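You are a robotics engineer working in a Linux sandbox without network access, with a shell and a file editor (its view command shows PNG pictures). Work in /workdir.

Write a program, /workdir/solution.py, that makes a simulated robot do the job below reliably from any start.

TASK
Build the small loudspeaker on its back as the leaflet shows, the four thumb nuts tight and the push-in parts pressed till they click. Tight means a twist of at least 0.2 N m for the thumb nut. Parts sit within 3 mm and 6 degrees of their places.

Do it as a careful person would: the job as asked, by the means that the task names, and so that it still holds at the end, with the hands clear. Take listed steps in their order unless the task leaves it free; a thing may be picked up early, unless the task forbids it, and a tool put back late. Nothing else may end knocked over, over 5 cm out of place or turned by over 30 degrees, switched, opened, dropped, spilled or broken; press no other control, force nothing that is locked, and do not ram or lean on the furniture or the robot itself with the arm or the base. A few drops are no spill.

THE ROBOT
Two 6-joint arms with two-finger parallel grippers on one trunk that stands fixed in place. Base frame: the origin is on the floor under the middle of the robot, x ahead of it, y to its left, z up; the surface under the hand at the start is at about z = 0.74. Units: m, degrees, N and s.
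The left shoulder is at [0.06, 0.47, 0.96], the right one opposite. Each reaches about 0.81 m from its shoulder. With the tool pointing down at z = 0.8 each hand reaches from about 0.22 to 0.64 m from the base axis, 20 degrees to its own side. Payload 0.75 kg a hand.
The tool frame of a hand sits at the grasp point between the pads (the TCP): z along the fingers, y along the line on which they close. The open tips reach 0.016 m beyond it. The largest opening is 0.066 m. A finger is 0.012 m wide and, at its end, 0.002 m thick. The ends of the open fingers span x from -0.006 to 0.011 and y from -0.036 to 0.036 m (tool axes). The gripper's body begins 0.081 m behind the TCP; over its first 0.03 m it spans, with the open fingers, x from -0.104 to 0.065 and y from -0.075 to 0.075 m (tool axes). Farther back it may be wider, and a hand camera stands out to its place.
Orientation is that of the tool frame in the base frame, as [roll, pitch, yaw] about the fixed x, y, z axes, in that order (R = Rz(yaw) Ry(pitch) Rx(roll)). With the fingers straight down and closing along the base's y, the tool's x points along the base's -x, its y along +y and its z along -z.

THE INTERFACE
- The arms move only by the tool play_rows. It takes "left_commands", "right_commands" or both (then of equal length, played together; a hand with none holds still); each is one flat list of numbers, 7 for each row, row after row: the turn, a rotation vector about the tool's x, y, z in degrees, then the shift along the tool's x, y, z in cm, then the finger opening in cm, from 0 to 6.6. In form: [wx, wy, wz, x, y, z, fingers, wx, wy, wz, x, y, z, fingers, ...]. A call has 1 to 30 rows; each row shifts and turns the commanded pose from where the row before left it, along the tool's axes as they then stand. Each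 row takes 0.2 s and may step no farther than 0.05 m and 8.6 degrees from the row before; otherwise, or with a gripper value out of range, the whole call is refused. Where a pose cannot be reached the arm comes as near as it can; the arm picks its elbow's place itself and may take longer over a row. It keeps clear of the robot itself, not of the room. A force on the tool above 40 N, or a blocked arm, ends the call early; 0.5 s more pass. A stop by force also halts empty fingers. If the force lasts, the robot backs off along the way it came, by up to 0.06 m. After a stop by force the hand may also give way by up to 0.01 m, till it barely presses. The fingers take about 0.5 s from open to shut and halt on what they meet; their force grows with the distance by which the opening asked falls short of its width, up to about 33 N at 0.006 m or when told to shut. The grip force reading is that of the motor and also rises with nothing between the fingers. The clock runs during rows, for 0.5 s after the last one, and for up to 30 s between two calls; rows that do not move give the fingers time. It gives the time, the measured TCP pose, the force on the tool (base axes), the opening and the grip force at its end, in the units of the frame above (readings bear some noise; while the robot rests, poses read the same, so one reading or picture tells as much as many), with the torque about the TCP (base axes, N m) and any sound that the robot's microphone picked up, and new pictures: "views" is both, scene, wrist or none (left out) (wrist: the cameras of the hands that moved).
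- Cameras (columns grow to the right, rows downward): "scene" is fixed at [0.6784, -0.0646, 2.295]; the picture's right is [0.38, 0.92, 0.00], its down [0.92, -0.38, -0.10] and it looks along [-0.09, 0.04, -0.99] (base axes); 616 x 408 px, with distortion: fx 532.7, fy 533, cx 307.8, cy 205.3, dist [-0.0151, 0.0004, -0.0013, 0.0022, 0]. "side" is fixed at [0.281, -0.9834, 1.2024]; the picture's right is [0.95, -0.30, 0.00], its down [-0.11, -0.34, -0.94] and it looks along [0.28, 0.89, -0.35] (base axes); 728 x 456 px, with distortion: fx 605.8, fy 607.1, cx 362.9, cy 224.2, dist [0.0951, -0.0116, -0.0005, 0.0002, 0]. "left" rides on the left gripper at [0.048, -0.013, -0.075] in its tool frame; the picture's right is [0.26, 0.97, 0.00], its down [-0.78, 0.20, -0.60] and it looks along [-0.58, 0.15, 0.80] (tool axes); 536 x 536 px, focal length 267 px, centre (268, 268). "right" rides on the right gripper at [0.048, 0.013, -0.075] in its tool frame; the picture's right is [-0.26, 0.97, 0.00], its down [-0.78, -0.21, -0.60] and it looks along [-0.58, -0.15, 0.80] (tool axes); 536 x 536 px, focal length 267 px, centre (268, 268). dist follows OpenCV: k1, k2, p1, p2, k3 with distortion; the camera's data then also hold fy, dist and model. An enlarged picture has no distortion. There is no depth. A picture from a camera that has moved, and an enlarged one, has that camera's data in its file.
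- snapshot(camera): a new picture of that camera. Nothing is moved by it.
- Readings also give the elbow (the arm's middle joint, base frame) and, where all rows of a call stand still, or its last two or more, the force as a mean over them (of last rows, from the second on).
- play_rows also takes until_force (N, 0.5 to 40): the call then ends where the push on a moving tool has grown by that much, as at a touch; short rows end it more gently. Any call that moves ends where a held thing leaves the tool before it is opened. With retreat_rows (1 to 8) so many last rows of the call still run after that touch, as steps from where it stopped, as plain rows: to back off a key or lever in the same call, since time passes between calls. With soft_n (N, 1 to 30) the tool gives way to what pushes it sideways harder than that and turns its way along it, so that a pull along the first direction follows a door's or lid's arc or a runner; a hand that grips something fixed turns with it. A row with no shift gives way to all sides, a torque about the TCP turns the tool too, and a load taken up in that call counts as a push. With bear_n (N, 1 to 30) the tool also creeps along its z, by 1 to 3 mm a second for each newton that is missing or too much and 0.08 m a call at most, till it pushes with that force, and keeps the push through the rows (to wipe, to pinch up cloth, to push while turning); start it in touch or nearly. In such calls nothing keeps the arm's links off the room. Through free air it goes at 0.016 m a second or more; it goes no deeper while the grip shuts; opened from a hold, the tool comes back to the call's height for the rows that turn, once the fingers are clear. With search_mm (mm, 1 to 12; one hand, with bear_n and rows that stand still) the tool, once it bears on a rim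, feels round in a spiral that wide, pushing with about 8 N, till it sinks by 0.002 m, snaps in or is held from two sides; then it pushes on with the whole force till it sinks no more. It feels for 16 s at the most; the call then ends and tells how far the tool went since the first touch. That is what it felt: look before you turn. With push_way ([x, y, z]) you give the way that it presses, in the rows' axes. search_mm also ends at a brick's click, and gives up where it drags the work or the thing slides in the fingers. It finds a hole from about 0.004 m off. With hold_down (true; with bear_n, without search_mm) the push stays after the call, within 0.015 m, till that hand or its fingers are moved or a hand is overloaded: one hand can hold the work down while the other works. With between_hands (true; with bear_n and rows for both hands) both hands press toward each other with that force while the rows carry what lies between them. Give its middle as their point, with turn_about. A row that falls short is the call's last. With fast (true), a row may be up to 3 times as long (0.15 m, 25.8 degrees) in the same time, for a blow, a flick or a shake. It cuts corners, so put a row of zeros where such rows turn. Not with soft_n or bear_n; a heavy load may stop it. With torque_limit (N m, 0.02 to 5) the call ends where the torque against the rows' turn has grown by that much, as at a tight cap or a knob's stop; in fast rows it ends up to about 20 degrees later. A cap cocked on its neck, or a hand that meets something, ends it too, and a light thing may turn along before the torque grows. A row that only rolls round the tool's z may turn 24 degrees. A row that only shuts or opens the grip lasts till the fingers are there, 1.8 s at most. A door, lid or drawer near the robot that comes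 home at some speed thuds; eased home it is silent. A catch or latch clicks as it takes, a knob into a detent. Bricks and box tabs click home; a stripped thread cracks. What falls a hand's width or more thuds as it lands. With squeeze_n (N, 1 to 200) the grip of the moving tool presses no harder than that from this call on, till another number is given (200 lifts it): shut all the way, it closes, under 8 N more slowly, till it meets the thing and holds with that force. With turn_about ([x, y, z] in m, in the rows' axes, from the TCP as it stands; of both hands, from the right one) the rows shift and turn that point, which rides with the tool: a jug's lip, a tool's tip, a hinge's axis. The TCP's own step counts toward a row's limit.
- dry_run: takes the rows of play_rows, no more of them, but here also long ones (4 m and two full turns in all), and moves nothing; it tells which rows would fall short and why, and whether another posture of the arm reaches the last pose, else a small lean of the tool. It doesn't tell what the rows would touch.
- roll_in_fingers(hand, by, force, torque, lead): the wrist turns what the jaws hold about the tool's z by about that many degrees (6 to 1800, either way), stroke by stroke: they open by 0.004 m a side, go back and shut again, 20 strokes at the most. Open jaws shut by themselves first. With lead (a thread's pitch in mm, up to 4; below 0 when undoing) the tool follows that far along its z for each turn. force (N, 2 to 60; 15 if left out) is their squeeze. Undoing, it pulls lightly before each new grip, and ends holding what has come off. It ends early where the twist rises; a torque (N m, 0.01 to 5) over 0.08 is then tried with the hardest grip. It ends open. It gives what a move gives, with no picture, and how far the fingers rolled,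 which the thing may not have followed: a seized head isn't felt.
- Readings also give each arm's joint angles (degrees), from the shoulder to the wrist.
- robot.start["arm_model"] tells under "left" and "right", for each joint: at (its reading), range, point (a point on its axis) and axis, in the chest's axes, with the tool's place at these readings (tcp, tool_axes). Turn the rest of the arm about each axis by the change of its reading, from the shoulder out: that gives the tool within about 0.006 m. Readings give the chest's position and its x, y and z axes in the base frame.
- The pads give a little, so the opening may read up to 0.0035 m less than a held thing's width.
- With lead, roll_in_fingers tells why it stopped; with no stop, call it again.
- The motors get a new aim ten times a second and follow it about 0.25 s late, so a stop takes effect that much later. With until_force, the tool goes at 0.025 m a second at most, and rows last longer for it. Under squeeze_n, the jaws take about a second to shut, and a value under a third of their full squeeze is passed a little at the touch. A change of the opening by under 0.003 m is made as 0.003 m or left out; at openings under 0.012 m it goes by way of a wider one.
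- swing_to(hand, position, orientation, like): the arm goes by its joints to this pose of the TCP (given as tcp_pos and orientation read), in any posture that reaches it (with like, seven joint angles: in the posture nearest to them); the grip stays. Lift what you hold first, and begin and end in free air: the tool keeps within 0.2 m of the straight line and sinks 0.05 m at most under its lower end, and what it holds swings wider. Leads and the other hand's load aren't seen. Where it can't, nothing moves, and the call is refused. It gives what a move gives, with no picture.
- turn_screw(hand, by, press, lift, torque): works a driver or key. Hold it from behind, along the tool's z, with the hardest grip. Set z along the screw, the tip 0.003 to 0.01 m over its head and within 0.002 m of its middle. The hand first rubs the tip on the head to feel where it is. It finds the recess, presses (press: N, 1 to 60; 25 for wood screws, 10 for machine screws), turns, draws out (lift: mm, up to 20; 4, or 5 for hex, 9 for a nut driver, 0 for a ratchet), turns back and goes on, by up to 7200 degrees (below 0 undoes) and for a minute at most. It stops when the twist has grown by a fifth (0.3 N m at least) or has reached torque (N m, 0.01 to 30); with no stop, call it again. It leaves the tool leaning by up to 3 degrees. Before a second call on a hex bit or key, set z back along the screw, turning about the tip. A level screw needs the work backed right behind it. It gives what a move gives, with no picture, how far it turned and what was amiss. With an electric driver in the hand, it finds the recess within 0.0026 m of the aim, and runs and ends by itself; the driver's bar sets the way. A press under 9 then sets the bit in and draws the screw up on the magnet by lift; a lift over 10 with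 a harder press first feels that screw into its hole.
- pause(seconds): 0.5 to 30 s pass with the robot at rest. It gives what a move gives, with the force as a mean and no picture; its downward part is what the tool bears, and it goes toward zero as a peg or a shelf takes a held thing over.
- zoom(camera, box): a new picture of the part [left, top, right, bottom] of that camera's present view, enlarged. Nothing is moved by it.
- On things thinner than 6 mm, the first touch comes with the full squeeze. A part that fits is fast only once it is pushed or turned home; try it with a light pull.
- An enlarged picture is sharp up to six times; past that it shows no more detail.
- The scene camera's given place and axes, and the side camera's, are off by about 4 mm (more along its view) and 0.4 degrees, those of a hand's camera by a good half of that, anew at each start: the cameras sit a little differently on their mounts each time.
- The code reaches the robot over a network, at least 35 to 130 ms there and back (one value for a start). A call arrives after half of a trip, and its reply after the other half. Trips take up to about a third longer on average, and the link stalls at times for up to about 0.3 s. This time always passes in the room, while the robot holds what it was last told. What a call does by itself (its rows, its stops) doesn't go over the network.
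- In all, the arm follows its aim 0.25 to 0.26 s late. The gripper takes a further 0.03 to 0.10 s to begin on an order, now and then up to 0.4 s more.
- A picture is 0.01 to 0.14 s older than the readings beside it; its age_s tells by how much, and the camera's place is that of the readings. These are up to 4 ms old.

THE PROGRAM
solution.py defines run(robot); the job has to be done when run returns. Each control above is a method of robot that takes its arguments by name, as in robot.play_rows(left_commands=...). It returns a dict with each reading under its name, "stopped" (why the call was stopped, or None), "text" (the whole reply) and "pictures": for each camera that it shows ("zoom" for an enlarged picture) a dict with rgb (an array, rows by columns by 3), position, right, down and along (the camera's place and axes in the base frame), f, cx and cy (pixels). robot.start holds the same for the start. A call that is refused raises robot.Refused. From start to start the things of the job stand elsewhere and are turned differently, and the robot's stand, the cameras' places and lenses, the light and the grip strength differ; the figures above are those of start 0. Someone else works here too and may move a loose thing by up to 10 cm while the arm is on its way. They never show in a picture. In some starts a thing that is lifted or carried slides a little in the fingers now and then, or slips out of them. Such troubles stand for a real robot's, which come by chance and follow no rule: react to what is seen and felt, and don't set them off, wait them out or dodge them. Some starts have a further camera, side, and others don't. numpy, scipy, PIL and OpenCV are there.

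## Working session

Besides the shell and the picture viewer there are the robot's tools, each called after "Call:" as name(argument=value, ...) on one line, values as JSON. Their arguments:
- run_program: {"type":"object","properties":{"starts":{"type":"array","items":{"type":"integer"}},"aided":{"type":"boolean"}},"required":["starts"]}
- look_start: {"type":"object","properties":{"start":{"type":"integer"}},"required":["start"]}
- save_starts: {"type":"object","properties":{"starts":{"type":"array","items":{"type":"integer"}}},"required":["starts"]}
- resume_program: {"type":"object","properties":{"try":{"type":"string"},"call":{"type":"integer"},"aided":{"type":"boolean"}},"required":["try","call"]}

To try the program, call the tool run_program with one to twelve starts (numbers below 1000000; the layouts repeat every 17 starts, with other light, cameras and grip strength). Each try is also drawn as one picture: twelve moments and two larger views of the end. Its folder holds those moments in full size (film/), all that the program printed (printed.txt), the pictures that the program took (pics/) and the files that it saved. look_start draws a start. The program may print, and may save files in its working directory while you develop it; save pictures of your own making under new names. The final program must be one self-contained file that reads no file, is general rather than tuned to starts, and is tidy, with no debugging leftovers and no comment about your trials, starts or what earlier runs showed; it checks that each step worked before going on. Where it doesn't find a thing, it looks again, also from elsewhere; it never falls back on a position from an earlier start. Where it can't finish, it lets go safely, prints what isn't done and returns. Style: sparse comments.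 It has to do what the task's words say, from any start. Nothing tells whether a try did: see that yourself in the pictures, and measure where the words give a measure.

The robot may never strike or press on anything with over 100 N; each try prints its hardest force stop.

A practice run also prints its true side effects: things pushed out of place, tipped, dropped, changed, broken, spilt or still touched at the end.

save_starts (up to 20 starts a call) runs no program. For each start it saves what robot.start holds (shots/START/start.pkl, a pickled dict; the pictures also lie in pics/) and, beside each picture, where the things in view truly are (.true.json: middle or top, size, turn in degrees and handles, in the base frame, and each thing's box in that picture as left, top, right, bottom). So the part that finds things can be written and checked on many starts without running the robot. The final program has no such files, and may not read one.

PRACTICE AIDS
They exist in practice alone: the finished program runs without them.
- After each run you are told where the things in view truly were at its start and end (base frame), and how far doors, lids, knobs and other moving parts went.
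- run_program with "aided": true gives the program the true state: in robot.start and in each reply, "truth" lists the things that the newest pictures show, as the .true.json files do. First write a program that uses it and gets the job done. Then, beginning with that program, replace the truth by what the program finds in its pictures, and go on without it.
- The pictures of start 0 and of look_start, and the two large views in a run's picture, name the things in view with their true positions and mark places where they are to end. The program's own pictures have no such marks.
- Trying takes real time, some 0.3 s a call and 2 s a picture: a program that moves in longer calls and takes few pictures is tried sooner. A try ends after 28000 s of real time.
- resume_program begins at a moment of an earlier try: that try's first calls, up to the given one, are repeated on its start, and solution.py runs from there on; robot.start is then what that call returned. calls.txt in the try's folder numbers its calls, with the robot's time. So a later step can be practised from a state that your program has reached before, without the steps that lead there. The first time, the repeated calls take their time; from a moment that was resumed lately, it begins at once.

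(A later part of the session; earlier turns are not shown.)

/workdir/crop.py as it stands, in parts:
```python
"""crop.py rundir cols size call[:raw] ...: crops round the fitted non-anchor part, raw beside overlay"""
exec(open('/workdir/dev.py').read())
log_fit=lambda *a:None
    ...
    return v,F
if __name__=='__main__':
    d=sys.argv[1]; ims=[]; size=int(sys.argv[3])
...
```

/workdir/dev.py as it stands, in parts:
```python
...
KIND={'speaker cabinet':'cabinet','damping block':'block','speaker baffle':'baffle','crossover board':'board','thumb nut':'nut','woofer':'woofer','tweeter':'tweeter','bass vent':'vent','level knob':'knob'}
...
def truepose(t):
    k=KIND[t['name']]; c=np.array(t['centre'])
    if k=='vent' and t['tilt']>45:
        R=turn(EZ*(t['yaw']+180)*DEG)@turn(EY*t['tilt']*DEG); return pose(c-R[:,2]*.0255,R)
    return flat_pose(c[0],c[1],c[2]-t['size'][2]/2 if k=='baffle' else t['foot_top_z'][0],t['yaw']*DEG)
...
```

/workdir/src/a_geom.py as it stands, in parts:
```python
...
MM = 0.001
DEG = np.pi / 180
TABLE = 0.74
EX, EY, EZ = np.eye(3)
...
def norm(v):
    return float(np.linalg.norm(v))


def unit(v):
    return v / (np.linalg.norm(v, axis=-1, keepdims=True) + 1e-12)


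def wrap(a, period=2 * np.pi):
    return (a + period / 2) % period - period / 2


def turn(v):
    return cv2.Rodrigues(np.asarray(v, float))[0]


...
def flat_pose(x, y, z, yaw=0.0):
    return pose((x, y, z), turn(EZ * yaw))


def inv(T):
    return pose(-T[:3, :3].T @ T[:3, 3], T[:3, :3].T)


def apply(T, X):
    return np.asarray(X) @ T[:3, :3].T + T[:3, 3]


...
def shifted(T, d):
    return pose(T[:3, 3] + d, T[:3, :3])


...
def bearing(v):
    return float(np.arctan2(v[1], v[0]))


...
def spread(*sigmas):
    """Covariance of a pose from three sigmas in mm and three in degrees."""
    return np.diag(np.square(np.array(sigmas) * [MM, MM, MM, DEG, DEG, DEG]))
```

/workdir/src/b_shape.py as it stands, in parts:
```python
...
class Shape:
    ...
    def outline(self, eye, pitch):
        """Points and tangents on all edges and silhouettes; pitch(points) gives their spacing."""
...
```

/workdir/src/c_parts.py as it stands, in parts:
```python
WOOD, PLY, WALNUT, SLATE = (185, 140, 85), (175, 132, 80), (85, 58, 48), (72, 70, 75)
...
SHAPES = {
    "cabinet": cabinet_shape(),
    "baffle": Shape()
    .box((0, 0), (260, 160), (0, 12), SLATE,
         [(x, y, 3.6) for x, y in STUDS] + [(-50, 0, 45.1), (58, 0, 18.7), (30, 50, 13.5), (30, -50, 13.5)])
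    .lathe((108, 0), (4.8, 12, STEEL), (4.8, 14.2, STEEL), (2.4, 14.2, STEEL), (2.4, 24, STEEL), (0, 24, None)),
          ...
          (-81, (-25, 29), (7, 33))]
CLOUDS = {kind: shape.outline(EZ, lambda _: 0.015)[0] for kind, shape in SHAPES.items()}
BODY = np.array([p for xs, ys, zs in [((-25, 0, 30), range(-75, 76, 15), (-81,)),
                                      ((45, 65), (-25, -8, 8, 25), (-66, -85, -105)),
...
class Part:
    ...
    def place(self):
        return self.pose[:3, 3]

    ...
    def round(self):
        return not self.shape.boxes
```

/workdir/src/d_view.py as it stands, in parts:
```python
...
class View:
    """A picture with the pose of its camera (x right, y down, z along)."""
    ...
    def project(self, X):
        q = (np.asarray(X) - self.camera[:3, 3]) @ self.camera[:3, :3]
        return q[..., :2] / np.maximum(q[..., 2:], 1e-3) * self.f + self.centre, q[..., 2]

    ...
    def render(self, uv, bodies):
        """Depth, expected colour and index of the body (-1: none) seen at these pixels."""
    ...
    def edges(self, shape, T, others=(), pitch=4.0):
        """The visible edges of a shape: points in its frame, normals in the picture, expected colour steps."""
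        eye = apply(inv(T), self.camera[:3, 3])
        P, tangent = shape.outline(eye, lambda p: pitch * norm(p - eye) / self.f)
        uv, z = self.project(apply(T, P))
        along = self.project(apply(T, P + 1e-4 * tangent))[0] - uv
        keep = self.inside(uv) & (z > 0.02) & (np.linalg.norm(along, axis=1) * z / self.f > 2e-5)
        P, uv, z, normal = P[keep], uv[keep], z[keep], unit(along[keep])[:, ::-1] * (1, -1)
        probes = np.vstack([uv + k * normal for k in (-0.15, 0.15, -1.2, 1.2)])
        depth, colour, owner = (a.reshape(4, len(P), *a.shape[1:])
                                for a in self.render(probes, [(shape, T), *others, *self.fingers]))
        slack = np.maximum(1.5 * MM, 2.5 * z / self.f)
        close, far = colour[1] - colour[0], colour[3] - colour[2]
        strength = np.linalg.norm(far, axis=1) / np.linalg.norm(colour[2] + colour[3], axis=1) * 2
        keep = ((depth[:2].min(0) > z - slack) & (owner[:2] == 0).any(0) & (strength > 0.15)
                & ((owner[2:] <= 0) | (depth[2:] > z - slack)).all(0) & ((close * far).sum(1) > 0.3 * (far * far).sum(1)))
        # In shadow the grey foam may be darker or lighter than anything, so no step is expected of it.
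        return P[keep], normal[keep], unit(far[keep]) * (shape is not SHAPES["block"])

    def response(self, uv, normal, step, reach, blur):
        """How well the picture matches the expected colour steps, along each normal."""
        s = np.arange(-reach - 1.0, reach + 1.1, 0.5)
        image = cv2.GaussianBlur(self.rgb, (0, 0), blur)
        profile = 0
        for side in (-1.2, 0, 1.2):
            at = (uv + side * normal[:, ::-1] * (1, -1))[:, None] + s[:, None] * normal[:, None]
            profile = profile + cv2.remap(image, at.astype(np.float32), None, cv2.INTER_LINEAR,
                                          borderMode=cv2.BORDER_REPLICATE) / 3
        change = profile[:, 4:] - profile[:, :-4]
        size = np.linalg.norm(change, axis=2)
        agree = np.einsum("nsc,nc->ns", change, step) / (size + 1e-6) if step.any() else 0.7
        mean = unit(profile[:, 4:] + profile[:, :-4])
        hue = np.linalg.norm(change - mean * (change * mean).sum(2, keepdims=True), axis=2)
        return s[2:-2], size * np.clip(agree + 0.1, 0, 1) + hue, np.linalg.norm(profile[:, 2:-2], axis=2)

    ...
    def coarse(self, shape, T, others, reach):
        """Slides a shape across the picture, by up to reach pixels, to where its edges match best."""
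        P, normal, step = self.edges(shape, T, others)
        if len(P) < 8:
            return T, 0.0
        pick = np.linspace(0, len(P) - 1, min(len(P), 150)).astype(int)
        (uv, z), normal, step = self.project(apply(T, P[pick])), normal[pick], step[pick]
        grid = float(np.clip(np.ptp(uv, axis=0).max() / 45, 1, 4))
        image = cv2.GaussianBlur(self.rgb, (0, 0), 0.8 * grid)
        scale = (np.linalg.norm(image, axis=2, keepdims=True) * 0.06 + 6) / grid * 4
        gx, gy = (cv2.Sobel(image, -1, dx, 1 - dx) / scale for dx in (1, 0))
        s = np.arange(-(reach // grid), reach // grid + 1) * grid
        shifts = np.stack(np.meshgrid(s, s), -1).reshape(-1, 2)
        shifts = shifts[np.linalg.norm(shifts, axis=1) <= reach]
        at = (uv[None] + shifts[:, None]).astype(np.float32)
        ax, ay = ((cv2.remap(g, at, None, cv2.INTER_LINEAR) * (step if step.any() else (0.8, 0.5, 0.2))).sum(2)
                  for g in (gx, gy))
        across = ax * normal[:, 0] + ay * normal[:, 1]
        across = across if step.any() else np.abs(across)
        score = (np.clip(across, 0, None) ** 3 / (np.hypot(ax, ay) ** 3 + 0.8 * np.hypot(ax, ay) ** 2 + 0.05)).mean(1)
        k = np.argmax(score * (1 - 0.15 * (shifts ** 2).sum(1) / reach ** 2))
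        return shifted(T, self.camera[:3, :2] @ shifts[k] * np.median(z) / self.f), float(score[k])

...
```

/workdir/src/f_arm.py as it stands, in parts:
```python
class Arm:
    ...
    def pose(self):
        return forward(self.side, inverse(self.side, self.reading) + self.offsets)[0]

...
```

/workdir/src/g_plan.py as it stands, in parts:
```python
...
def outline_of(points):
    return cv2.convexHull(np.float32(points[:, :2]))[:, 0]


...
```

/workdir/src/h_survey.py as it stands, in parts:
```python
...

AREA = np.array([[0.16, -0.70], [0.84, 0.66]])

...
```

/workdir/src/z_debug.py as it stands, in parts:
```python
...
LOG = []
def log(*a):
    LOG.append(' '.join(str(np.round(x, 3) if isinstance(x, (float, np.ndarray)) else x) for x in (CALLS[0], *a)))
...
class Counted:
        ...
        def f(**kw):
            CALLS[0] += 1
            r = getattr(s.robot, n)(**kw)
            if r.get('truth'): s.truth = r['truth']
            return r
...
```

View /tmp/m.png

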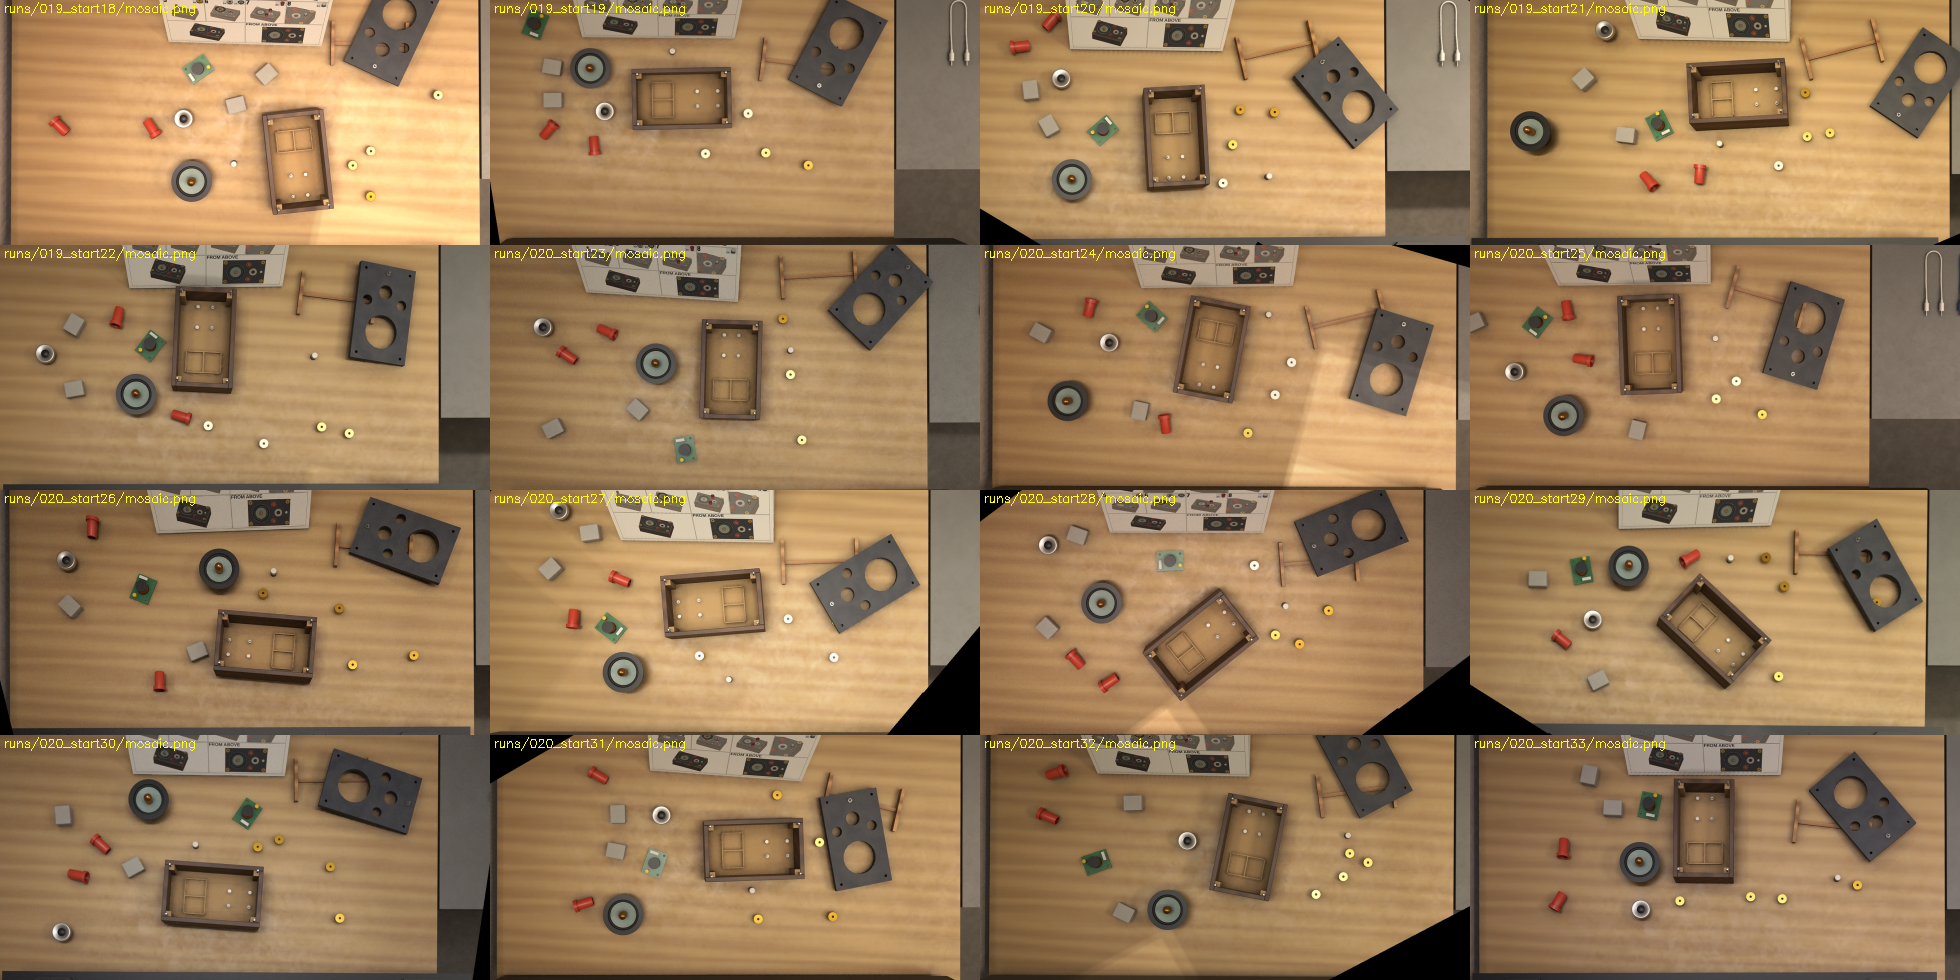

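```bash
cd /workdir && python3 - <<'E'
def sub(f,a,b,n=1):
    s=open(f).read(); assert a in s,(f,a); open(f,'w').write(s.replace(a,b,n))
sub('src/d_view.py','''        # In shadow the grey foam may be darker or lighter than anything, so no step is expected of it.
        return P[keep], normal[keep], unit(far[keep]) * (shape is not SHAPES["block"])
''','''        # Foam in shadow and bright metal may be darker or lighter than anything but black.
        known = (colour[2:].max(2).min(0) < 60) | all(shape is not SHAPES[kind] for kind in ("block", "nut", "tweeter"))
        return P[keep], normal[keep], (unit(far) * known[:, None])[keep]
''')
sub('src/d_view.py','''        agree = np.einsum("nsc,nc->ns", change, step) / (size + 1e-6) if step.any() else 0.7
''','''        agree = np.where(step.any(1)[:, None], np.einsum("nsc,nc->ns", change, step) / (size + 1e-6), 0.7)
''')
sub('src/d_view.py','''        ax, ay = ((cv2.remap(g, at, None, cv2.INTER_LINEAR) * (step if step.any() else (0.8, 0.5, 0.2))).sum(2)
                  for g in (gx, gy))
        across = ax * normal[:, 0] + ay * normal[:, 1]
        across = across if step.any() else np.abs(across)
''','''        known = step.any(1)
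        step = np.where(known[:, None], step, (0.8, 0.5, 0.2))
        ax, ay = ((cv2.remap(g, at, None, cv2.INTER_LINEAR) * step).sum(2) for g in (gx, gy))
        across = ax * normal[:, 0] + ay * normal[:, 1]
        across = np.where(known, across, np.abs(across))
''')
sub('src/c_parts.py','''CLOUDS = {kind: shape.outline(EZ, lambda _: 0.015)[0] for kind, shape in SHAPES.items()}
''','''CLOUDS = {kind: np.vstack([shape.outline(EZ, lambda _: 0.015)[0], np.reshape(shape.lines, (-1, 3))])
          for kind, shape in SHAPES.items()}
''')
sub('src/h_survey.py','AREA = np.array([[0.16, -0.70], [0.84, 0.66]])','AREA = np.array([[0.17, -0.76], [0.95, 0.72]])')
open('src/h_survey.py','a').write('''

def resting(kind, tilt):
    """The pose of a part that rests on the table with its middle above the origin, tipped by this angle."""
    T = pose(R=turn(EY * tilt * DEG))
    X = apply(T, CLOUDS[kind])
    return shifted(T, np.r_[-(X.min(0) + X.max(0))[:2] / 2, TABLE - X[:, 2].min() + 0.005 * (kind == "baffle")])


def tones(ratio):
    """Lightness and two hues of colours that are given as multiples of the table's."""
    mix = np.float32([[0.33, 0.33, 0.33], [2.2, -2.2, 0], [0.7, 0.7, -1.4]])
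    return np.log(np.clip(ratio, 0.12, None), dtype=np.float32) @ mix.T


class Survey:
    """Finds the parts in an overhead view by matching their likenesses, then their edges."""

    def __init__(self, view):
        self.view = view
        small = np.log(view.rgb[::4, ::4] + 4)
        middle = small[small.shape[0] // 4:, small.shape[1] // 8:-small.shape[1] // 8]
        wood = np.median((middle - middle.mean(2, keepdims=True)).reshape(-1, 3), axis=0)
        woody = np.linalg.norm(small - small.mean(2, keepdims=True) - wood, axis=2) < 0.16
        woody = np.float32(woody & (small.mean(2) > np.median(middle.mean(2)) - 0.4))[..., None]
        ground = sum(w * cv2.GaussianBlur(np.dstack([small * woody, woody]), (0, 0), s) for s, w in ((7, 1), (35, 0.02)))
        ground = cv2.resize(np.exp(ground[..., :3] / (ground[..., 3:] + 1e-9)), tuple(view.size))
        self.tones = tones((view.rgb + 4) / ground)
        self.woody = cv2.resize(woody, tuple(view.size))
        self.maps = {cell: cv2.blur(self.tones, (cell, cell))[::cell, ::cell] for cell in (1, 2, 4)}
        self.explained = np.zeros(view.rgb.shape[:2], np.uint8)

    def pixels(self, kind, T):
        return outline_of(self.view.project(apply(T, CLOUDS[kind]))[0])

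    def match(self, kind, T, reach, count=1):
        """Slides a part's likeness by up to reach (rows, columns); gives the best (score, pose) pairs."""
        uv = self.pixels(kind, T)
        cell = 4 if np.ptp(uv, axis=0).max() > 200 else 2 if kind not in ("nut", "knob") else 1
        low, high = ((uv.min(0) - 6) // cell).astype(int), ((uv.max(0) + 6) // cell).astype(int) + 2
        grid = np.indices(high - low).T
        colour = self.view.render((grid + low).reshape(-1, 2) * cell, [(SHAPES[kind], T)])[1]
        likeness = cv2.GaussianBlur(tones(colour / WOOD).reshape(*grid.shape[:2], 3), (0, 0), 0.6)
        margin = np.array(reach[::-1]) // cell
        frame = np.float32([[1, 0, margin[0] - low[0]], [0, 1, margin[1] - low[1]]])
        patch = cv2.warpAffine(self.maps[cell], frame, tuple(high - low + 2 * margin), flags=cv2.INTER_NEAREST)
        cross = cv2.matchTemplate(patch, likeness, cv2.TM_CCORR)
        power = cv2.matchTemplate(patch ** 2, np.ones_like(likeness), cv2.TM_CCORR)
        own = (likeness ** 2).sum()
        score = cross / np.sqrt((power + 0.1 * own) * own / 1.1)
        found = []
        for _ in range(count):
            _, best, _, at = cv2.minMaxLoc(score)
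            du, dv = (at - margin) * cell * MM * (1 - apply(T, CLOUDS[kind].mean(0))[2] / 1.5 + TABLE / 1.5)
            found.append((best, shifted(T, (-dv, -du, 0))))
            cv2.circle(score, at, int(max(high - low) * 0.5), 0, -1)
        return found

    def plausible(self, kind, T):
        """Whether a part would lie here on bare table, clear of what has been found already."""
        body, ring = np.zeros((2, *self.explained.shape), np.uint8)
        corners = np.int32(self.pixels(kind, T))
        cv2.polylines(ring, [corners], True, 1, 50)
        cv2.fillConvexPoly(body, corners, 1)
        ring = (ring > body) & (self.explained == 0)
        return body.any() and self.explained[body > 0].mean() < 0.45 and self.woody[ring].mean() > 0.4

    def candidates(self, kind, tilt, count):
        rest = resting(kind, tilt)
        span = 0 if tilt % 180 == 0 and not SHAPES[kind].boxes else 180 if kind == "block" else 360
        step = 10 if kind in ("cabinet", "baffle") else 20
        found = []
        for y, yaw in itertools.product((-0.5, 0, 0.5), range(0, span + (not span), step)):
            T = flat_pose(AREA[:, 0].mean(), y, 0, yaw * DEG) @ rest
            found += self.match(kind, T, (360, 260), 2 * count + (2 if span else 8))
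        places = []
        for score, T in sorted(found, key=lambda f: -f[0]):
            middle = (T @ inv(rest))[:3, 3]
            if score > 0.25 and len(places) < 2 * count + 2 and all(norm(middle - p) > 0.025 for p in self.tried):
                self.tried.append(middle)
                if self.plausible(kind, T):
                    places.append(T @ inv(rest))
        return [self.refine(kind, place, rest, span) for place in places]

    def refine(self, kind, place, rest, span):
        """The best pose near a place, with its worth; a part's two ends are told apart here."""
        results = []
        for flip in (0, 180) if span == 360 else (0,):
            score, T = max((self.match(kind, place @ flat_pose(0, 0, 0, (flip + a) * DEG) @ rest, (16, 16))[0]
                            for a in ((-10, -5, 0, 5, 10) if span else (0,))), key=lambda f: f[0])
            cov = spread(4, 4, 4, 3, 3, 3) if kind == "baffle" else spread(3, 3, 0.3, 0.2, 0.2, 4)
            fit = self.view.fit(SHAPES[kind], T, cov, reach=8 if SHAPES[kind].boxes else 4)
            results.append((score + 0.5 * fit.quality, fit.pose, score, fit.quality))
        log("cand", kind, results[0][1][:2, 3], [np.round(r[2:], 2) for r in results])  #D
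        return max(results, key=lambda r: r[0])[:2]

    def explain(self, kind, T):
        cv2.fillConvexPoly(self.explained, np.int32(self.pixels(kind, T)), 1)

    def find(self, kind, count, tilts):
        found = []
        for tilt in tilts:
            self.tried = []
            found += self.candidates(kind, tilt, count)
        parts = []
        for worth, T in sorted(found, key=lambda f: -f[0]):
            if worth > 0.6 and len(parts) < count and self.plausible(kind, T):
                parts.append(Part(kind, T))
                self.explain(kind, T)
                log("found", kind, T[:3, 3], round(worth, 2))  #D
        return parts
''')
E
cat > t_survey.py <<'E'
exec(open('/workdir/dev.py').read())
from multiprocessing import Pool
cv2.setNumThreads(1)
log_fit=lambda *a:None
def load(d):
    m=pickle.load(open(d+'/mosaic.pkl','rb'))
    return View(dict(rgb=cv2.imread(d+'/mosaic.png')[:,:,::-1],f=m['f'],cx=m['centre'][0]+.5,cy=m['centre'][1]+.5),m['camera']),m['truth']
def one(d):
    LOG.clear(); t0=time.process_time(); v,truth=load(d); s=Survey(v); out=[d[-2:]]; ims=[]; shift=np.zeros(2)
    for kind,n,tilts in (('cabinet',1,[0]),('baffle',1,[0]),('woofer',1,[0]),('board',1,[0]),('vent',2,[85]),('tweeter',1,[0]),('block',2,[0]),('nut',4,[0]),('knob',1,[0])):
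        P=s.find(kind,n,tilts); TT=[truepose(t) for t in truth if KIND.get(t['name'])==kind]
        worth=[l.split()[-1] for l in LOG if 'found '+kind in l]
        for p,w in zip(P,worth):
            T=min(TT,key=lambda T:norm(T[:2,3]-p.place[:2])); e=(p.place-T[:3,3])[:2]*1000
            if kind=='cabinet': shift=e
            ax=2 if kind=='vent' else 0
            a=0 if p.round and p.upright else wrap(bearing(p.pose[:3,ax])-bearing(T[:3,ax]),np.pi if kind=='block' else 2*np.pi)/DEG
            bad=norm(e-shift)>14 or abs(a)>6
            out.append(f'{kind[:3]} {w}'+(f' BAD{p.place[:2]}{norm(e-shift):.0f}mm,{a:.0f}d' if bad else ''))
        if len(P)<len(TT): out.append(f'MISS {kind}')
    open(d+'/survey.txt','w').write('\n'.join(LOG))
    return ' '.join(out)+f' {time.process_time()-t0:.0f}s'
if __name__=='__main__':
    ds=sorted(glob.glob('runs/019*')+glob.glob('runs/020*')); ds=[d for d in ds if len(sys.argv)<2 or d[-2:] in sys.argv[1:]]
    for l in Pool(2).imap(one,ds): print(l)
E
time python3 t_survey.py
```

```text
18 cab 1.15 baf 1.28 woo 1.37 boa 1.3 ven 1.42 ven 1.4 twe 1.21 blo 1.36 blo 1.35 nut 1.26 MISS nut kno 1.31 14s
19 cab 1.2 baf 1.36 woo 1.36 boa 1.44 ven 1.43 ven 1.43 twe 1.16 blo 1.39 blo 1.39 nut 1.13 MISS nut kno 1.33 13s
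20 cab 1.27 baf 1.23 woo 1.35 boa 1.32 ven 1.36 ven 1.33 twe 1.24 blo 1.38 blo 1.34 nut 1.32 nut 1.31 nut 0.94 MISS nut kno 1.22 13s
21 cab 1.24 baf 1.32 woo 1.33 boa 1.37 ven 1.41 ven 1.37 twe 1.26 blo 1.32 blo 1.28 nut 1.33 nut 1.02 nut 0.89 MISS nut kno 1.25 13s
22 cab 1.23 baf 1.31 woo 1.36 boa 1.36 ven 1.39 ven 1.38 twe 1.2 blo 1.38 blo 1.38 MISS nut kno 1.28 13s
23 cab 1.19 baf 1.3 woo 1.35 boa 1.25 ven 1.4 ven 1.38 twe 1.2 blo 1.36 blo 1.32 nut 1.32 MISS nut kno 1.22 13s
24 cab 1.2 baf 1.34 woo 1.39 boa 1.32 ven 1.44 ven 1.4 twe 1.11 blo 1.37 blo 1.33 nut 1.0 MISS nut kno 1.3 13s
25 cab 1.2 baf 1.34 woo 1.37 boa 1.38 ven 1.43 ven 1.39 twe 1.25 blo 1.34 blo 1.29 nut 0.93 MISS nut kno 1.34 13s
26 cab 1.27 baf 1.32 woo 1.36 boa 1.39 ven 1.41 ven 1.37 twe 1.26 blo 1.36 blo 1.21 nut 1.3 nut 1.3 nut 1.24 nut 1.1 kno 1.37 14s
27 cab 1.25 baf 1.36 woo 1.36 boa 1.35 ven 1.41 ven 1.36 twe 1.28 blo 1.37 blo 1.34 MISS nut kno 1.33 14s
28 cab 1.23 baf 1.29 woo 1.34 boa 1.15 ven 1.42 ven 1.38 twe 1.15 blo 1.36 blo 1.36 nut 1.27 nut 1.23 nut 0.9 MISS nut kno 1.2 13s
29 cab 1.29 baf 1.11 woo 1.36 boa 1.4 ven 1.38 ven 1.35 twe 1.12 blo 1.31 blo 1.3 nut 1.33 nut 1.32 nut 0.92 MISS nut kno 1.35 14s
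30 cab 1.2 baf 1.32 woo 1.36 boa 1.38 ven 1.4 ven 1.31 twe 1.19 blo 1.33 blo 1.33 nut 1.31 nut 1.3 nut 1.26 nut 1.08 kno 1.25 14s
31 cab 1.12 baf 1.32 woo 1.37 boa 1.21 ven 1.4 ven 1.4 twe 1.17 blo 1.4 blo 1.38 nut 1.27 nut 1.26 nut 1.17 MISS nut kno 1.19 13s
32 cab 1.2 baf 1.29 woo 1.38 boa 1.39 ven 1.41 ven 1.31 twe 1.1 blo 1.31 blo 1.29 nut 0.78 nut 0.76 MISS nut kno 1.18 14s
33 cab 1.26 baf 1.38 woo 1.35 boa 1.4 ven 1.4 ven 1.39 twe 1.15 blo 1.35 blo 1.34 nut 1.22 nut 0.84 nut 0.81 nut 0.79 kno 1.21 14s
34 cab 1.29 baf 1.32 woo 1.34 boa 1.42 ven 1.41 ven 1.36 twe 1.18 blo 1.37 blo 1.34 nut 1.28 nut 1.22 MISS nut kno 1.22 14s
real	2m2.981s
user	3m49.370s
sys	0m1.107s
```

```bash
cd /workdir && ls && wc -l src/*.py && cat build.py
```

```text
build.py
crop.py
dev.py
dev_models.py
lib0.py
mont.py
pics
runs
shots
showfits.py
sim_plan.py
solution.py
src
start0
t1.py
t10.py
t11.py
t12.py
t13.py
t2.py
t3.py
t4.py
t5.py
t6.py
t7.py
t8.py
t9.py
t_survey.py
x1.py
x2.py
x3.py
  106 src/a_geom.py
  106 src/b_shape.py
  139 src/c_parts.py
  161 src/d_view.py
   33 src/e_kin.py
  181 src/f_arm.py
  242 src/g_plan.py
  143 src/h_survey.py
  242 src/j_job.py
   57 src/z_debug.py
 1410 total
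"""build.py [dev patch file] [ck=path]: makes solution.py; with no argument, the final one."""
import sys,glob,re,base64
args=sys.argv[1:]
src=''.join(open(f).read() for f in sorted(glob.glob('/workdir/src/[a-y]_*.py')))
if args:
    src+=open('/workdir/src/z_debug.py').read()
    ck=[a[3:] for a in args if a.startswith('ck=')]
    src+='\nRESUME=%r\n'%((int(re.findall(r'ck_(\d+)',ck[0])[0]),base64.b64encode(open(ck[0],'rb').read())) if ck else None,)
    for a in args:
        if not a.startswith('ck='): src+='\n'+open(a).read()
else: src=''.join(l for l in src.splitlines(True) if not l.rstrip().endswith('#D'))
open('/workdir/solution.py','w').write(src); compile(src,'solution.py','exec'); print(len(src.splitlines()),'lines')
```

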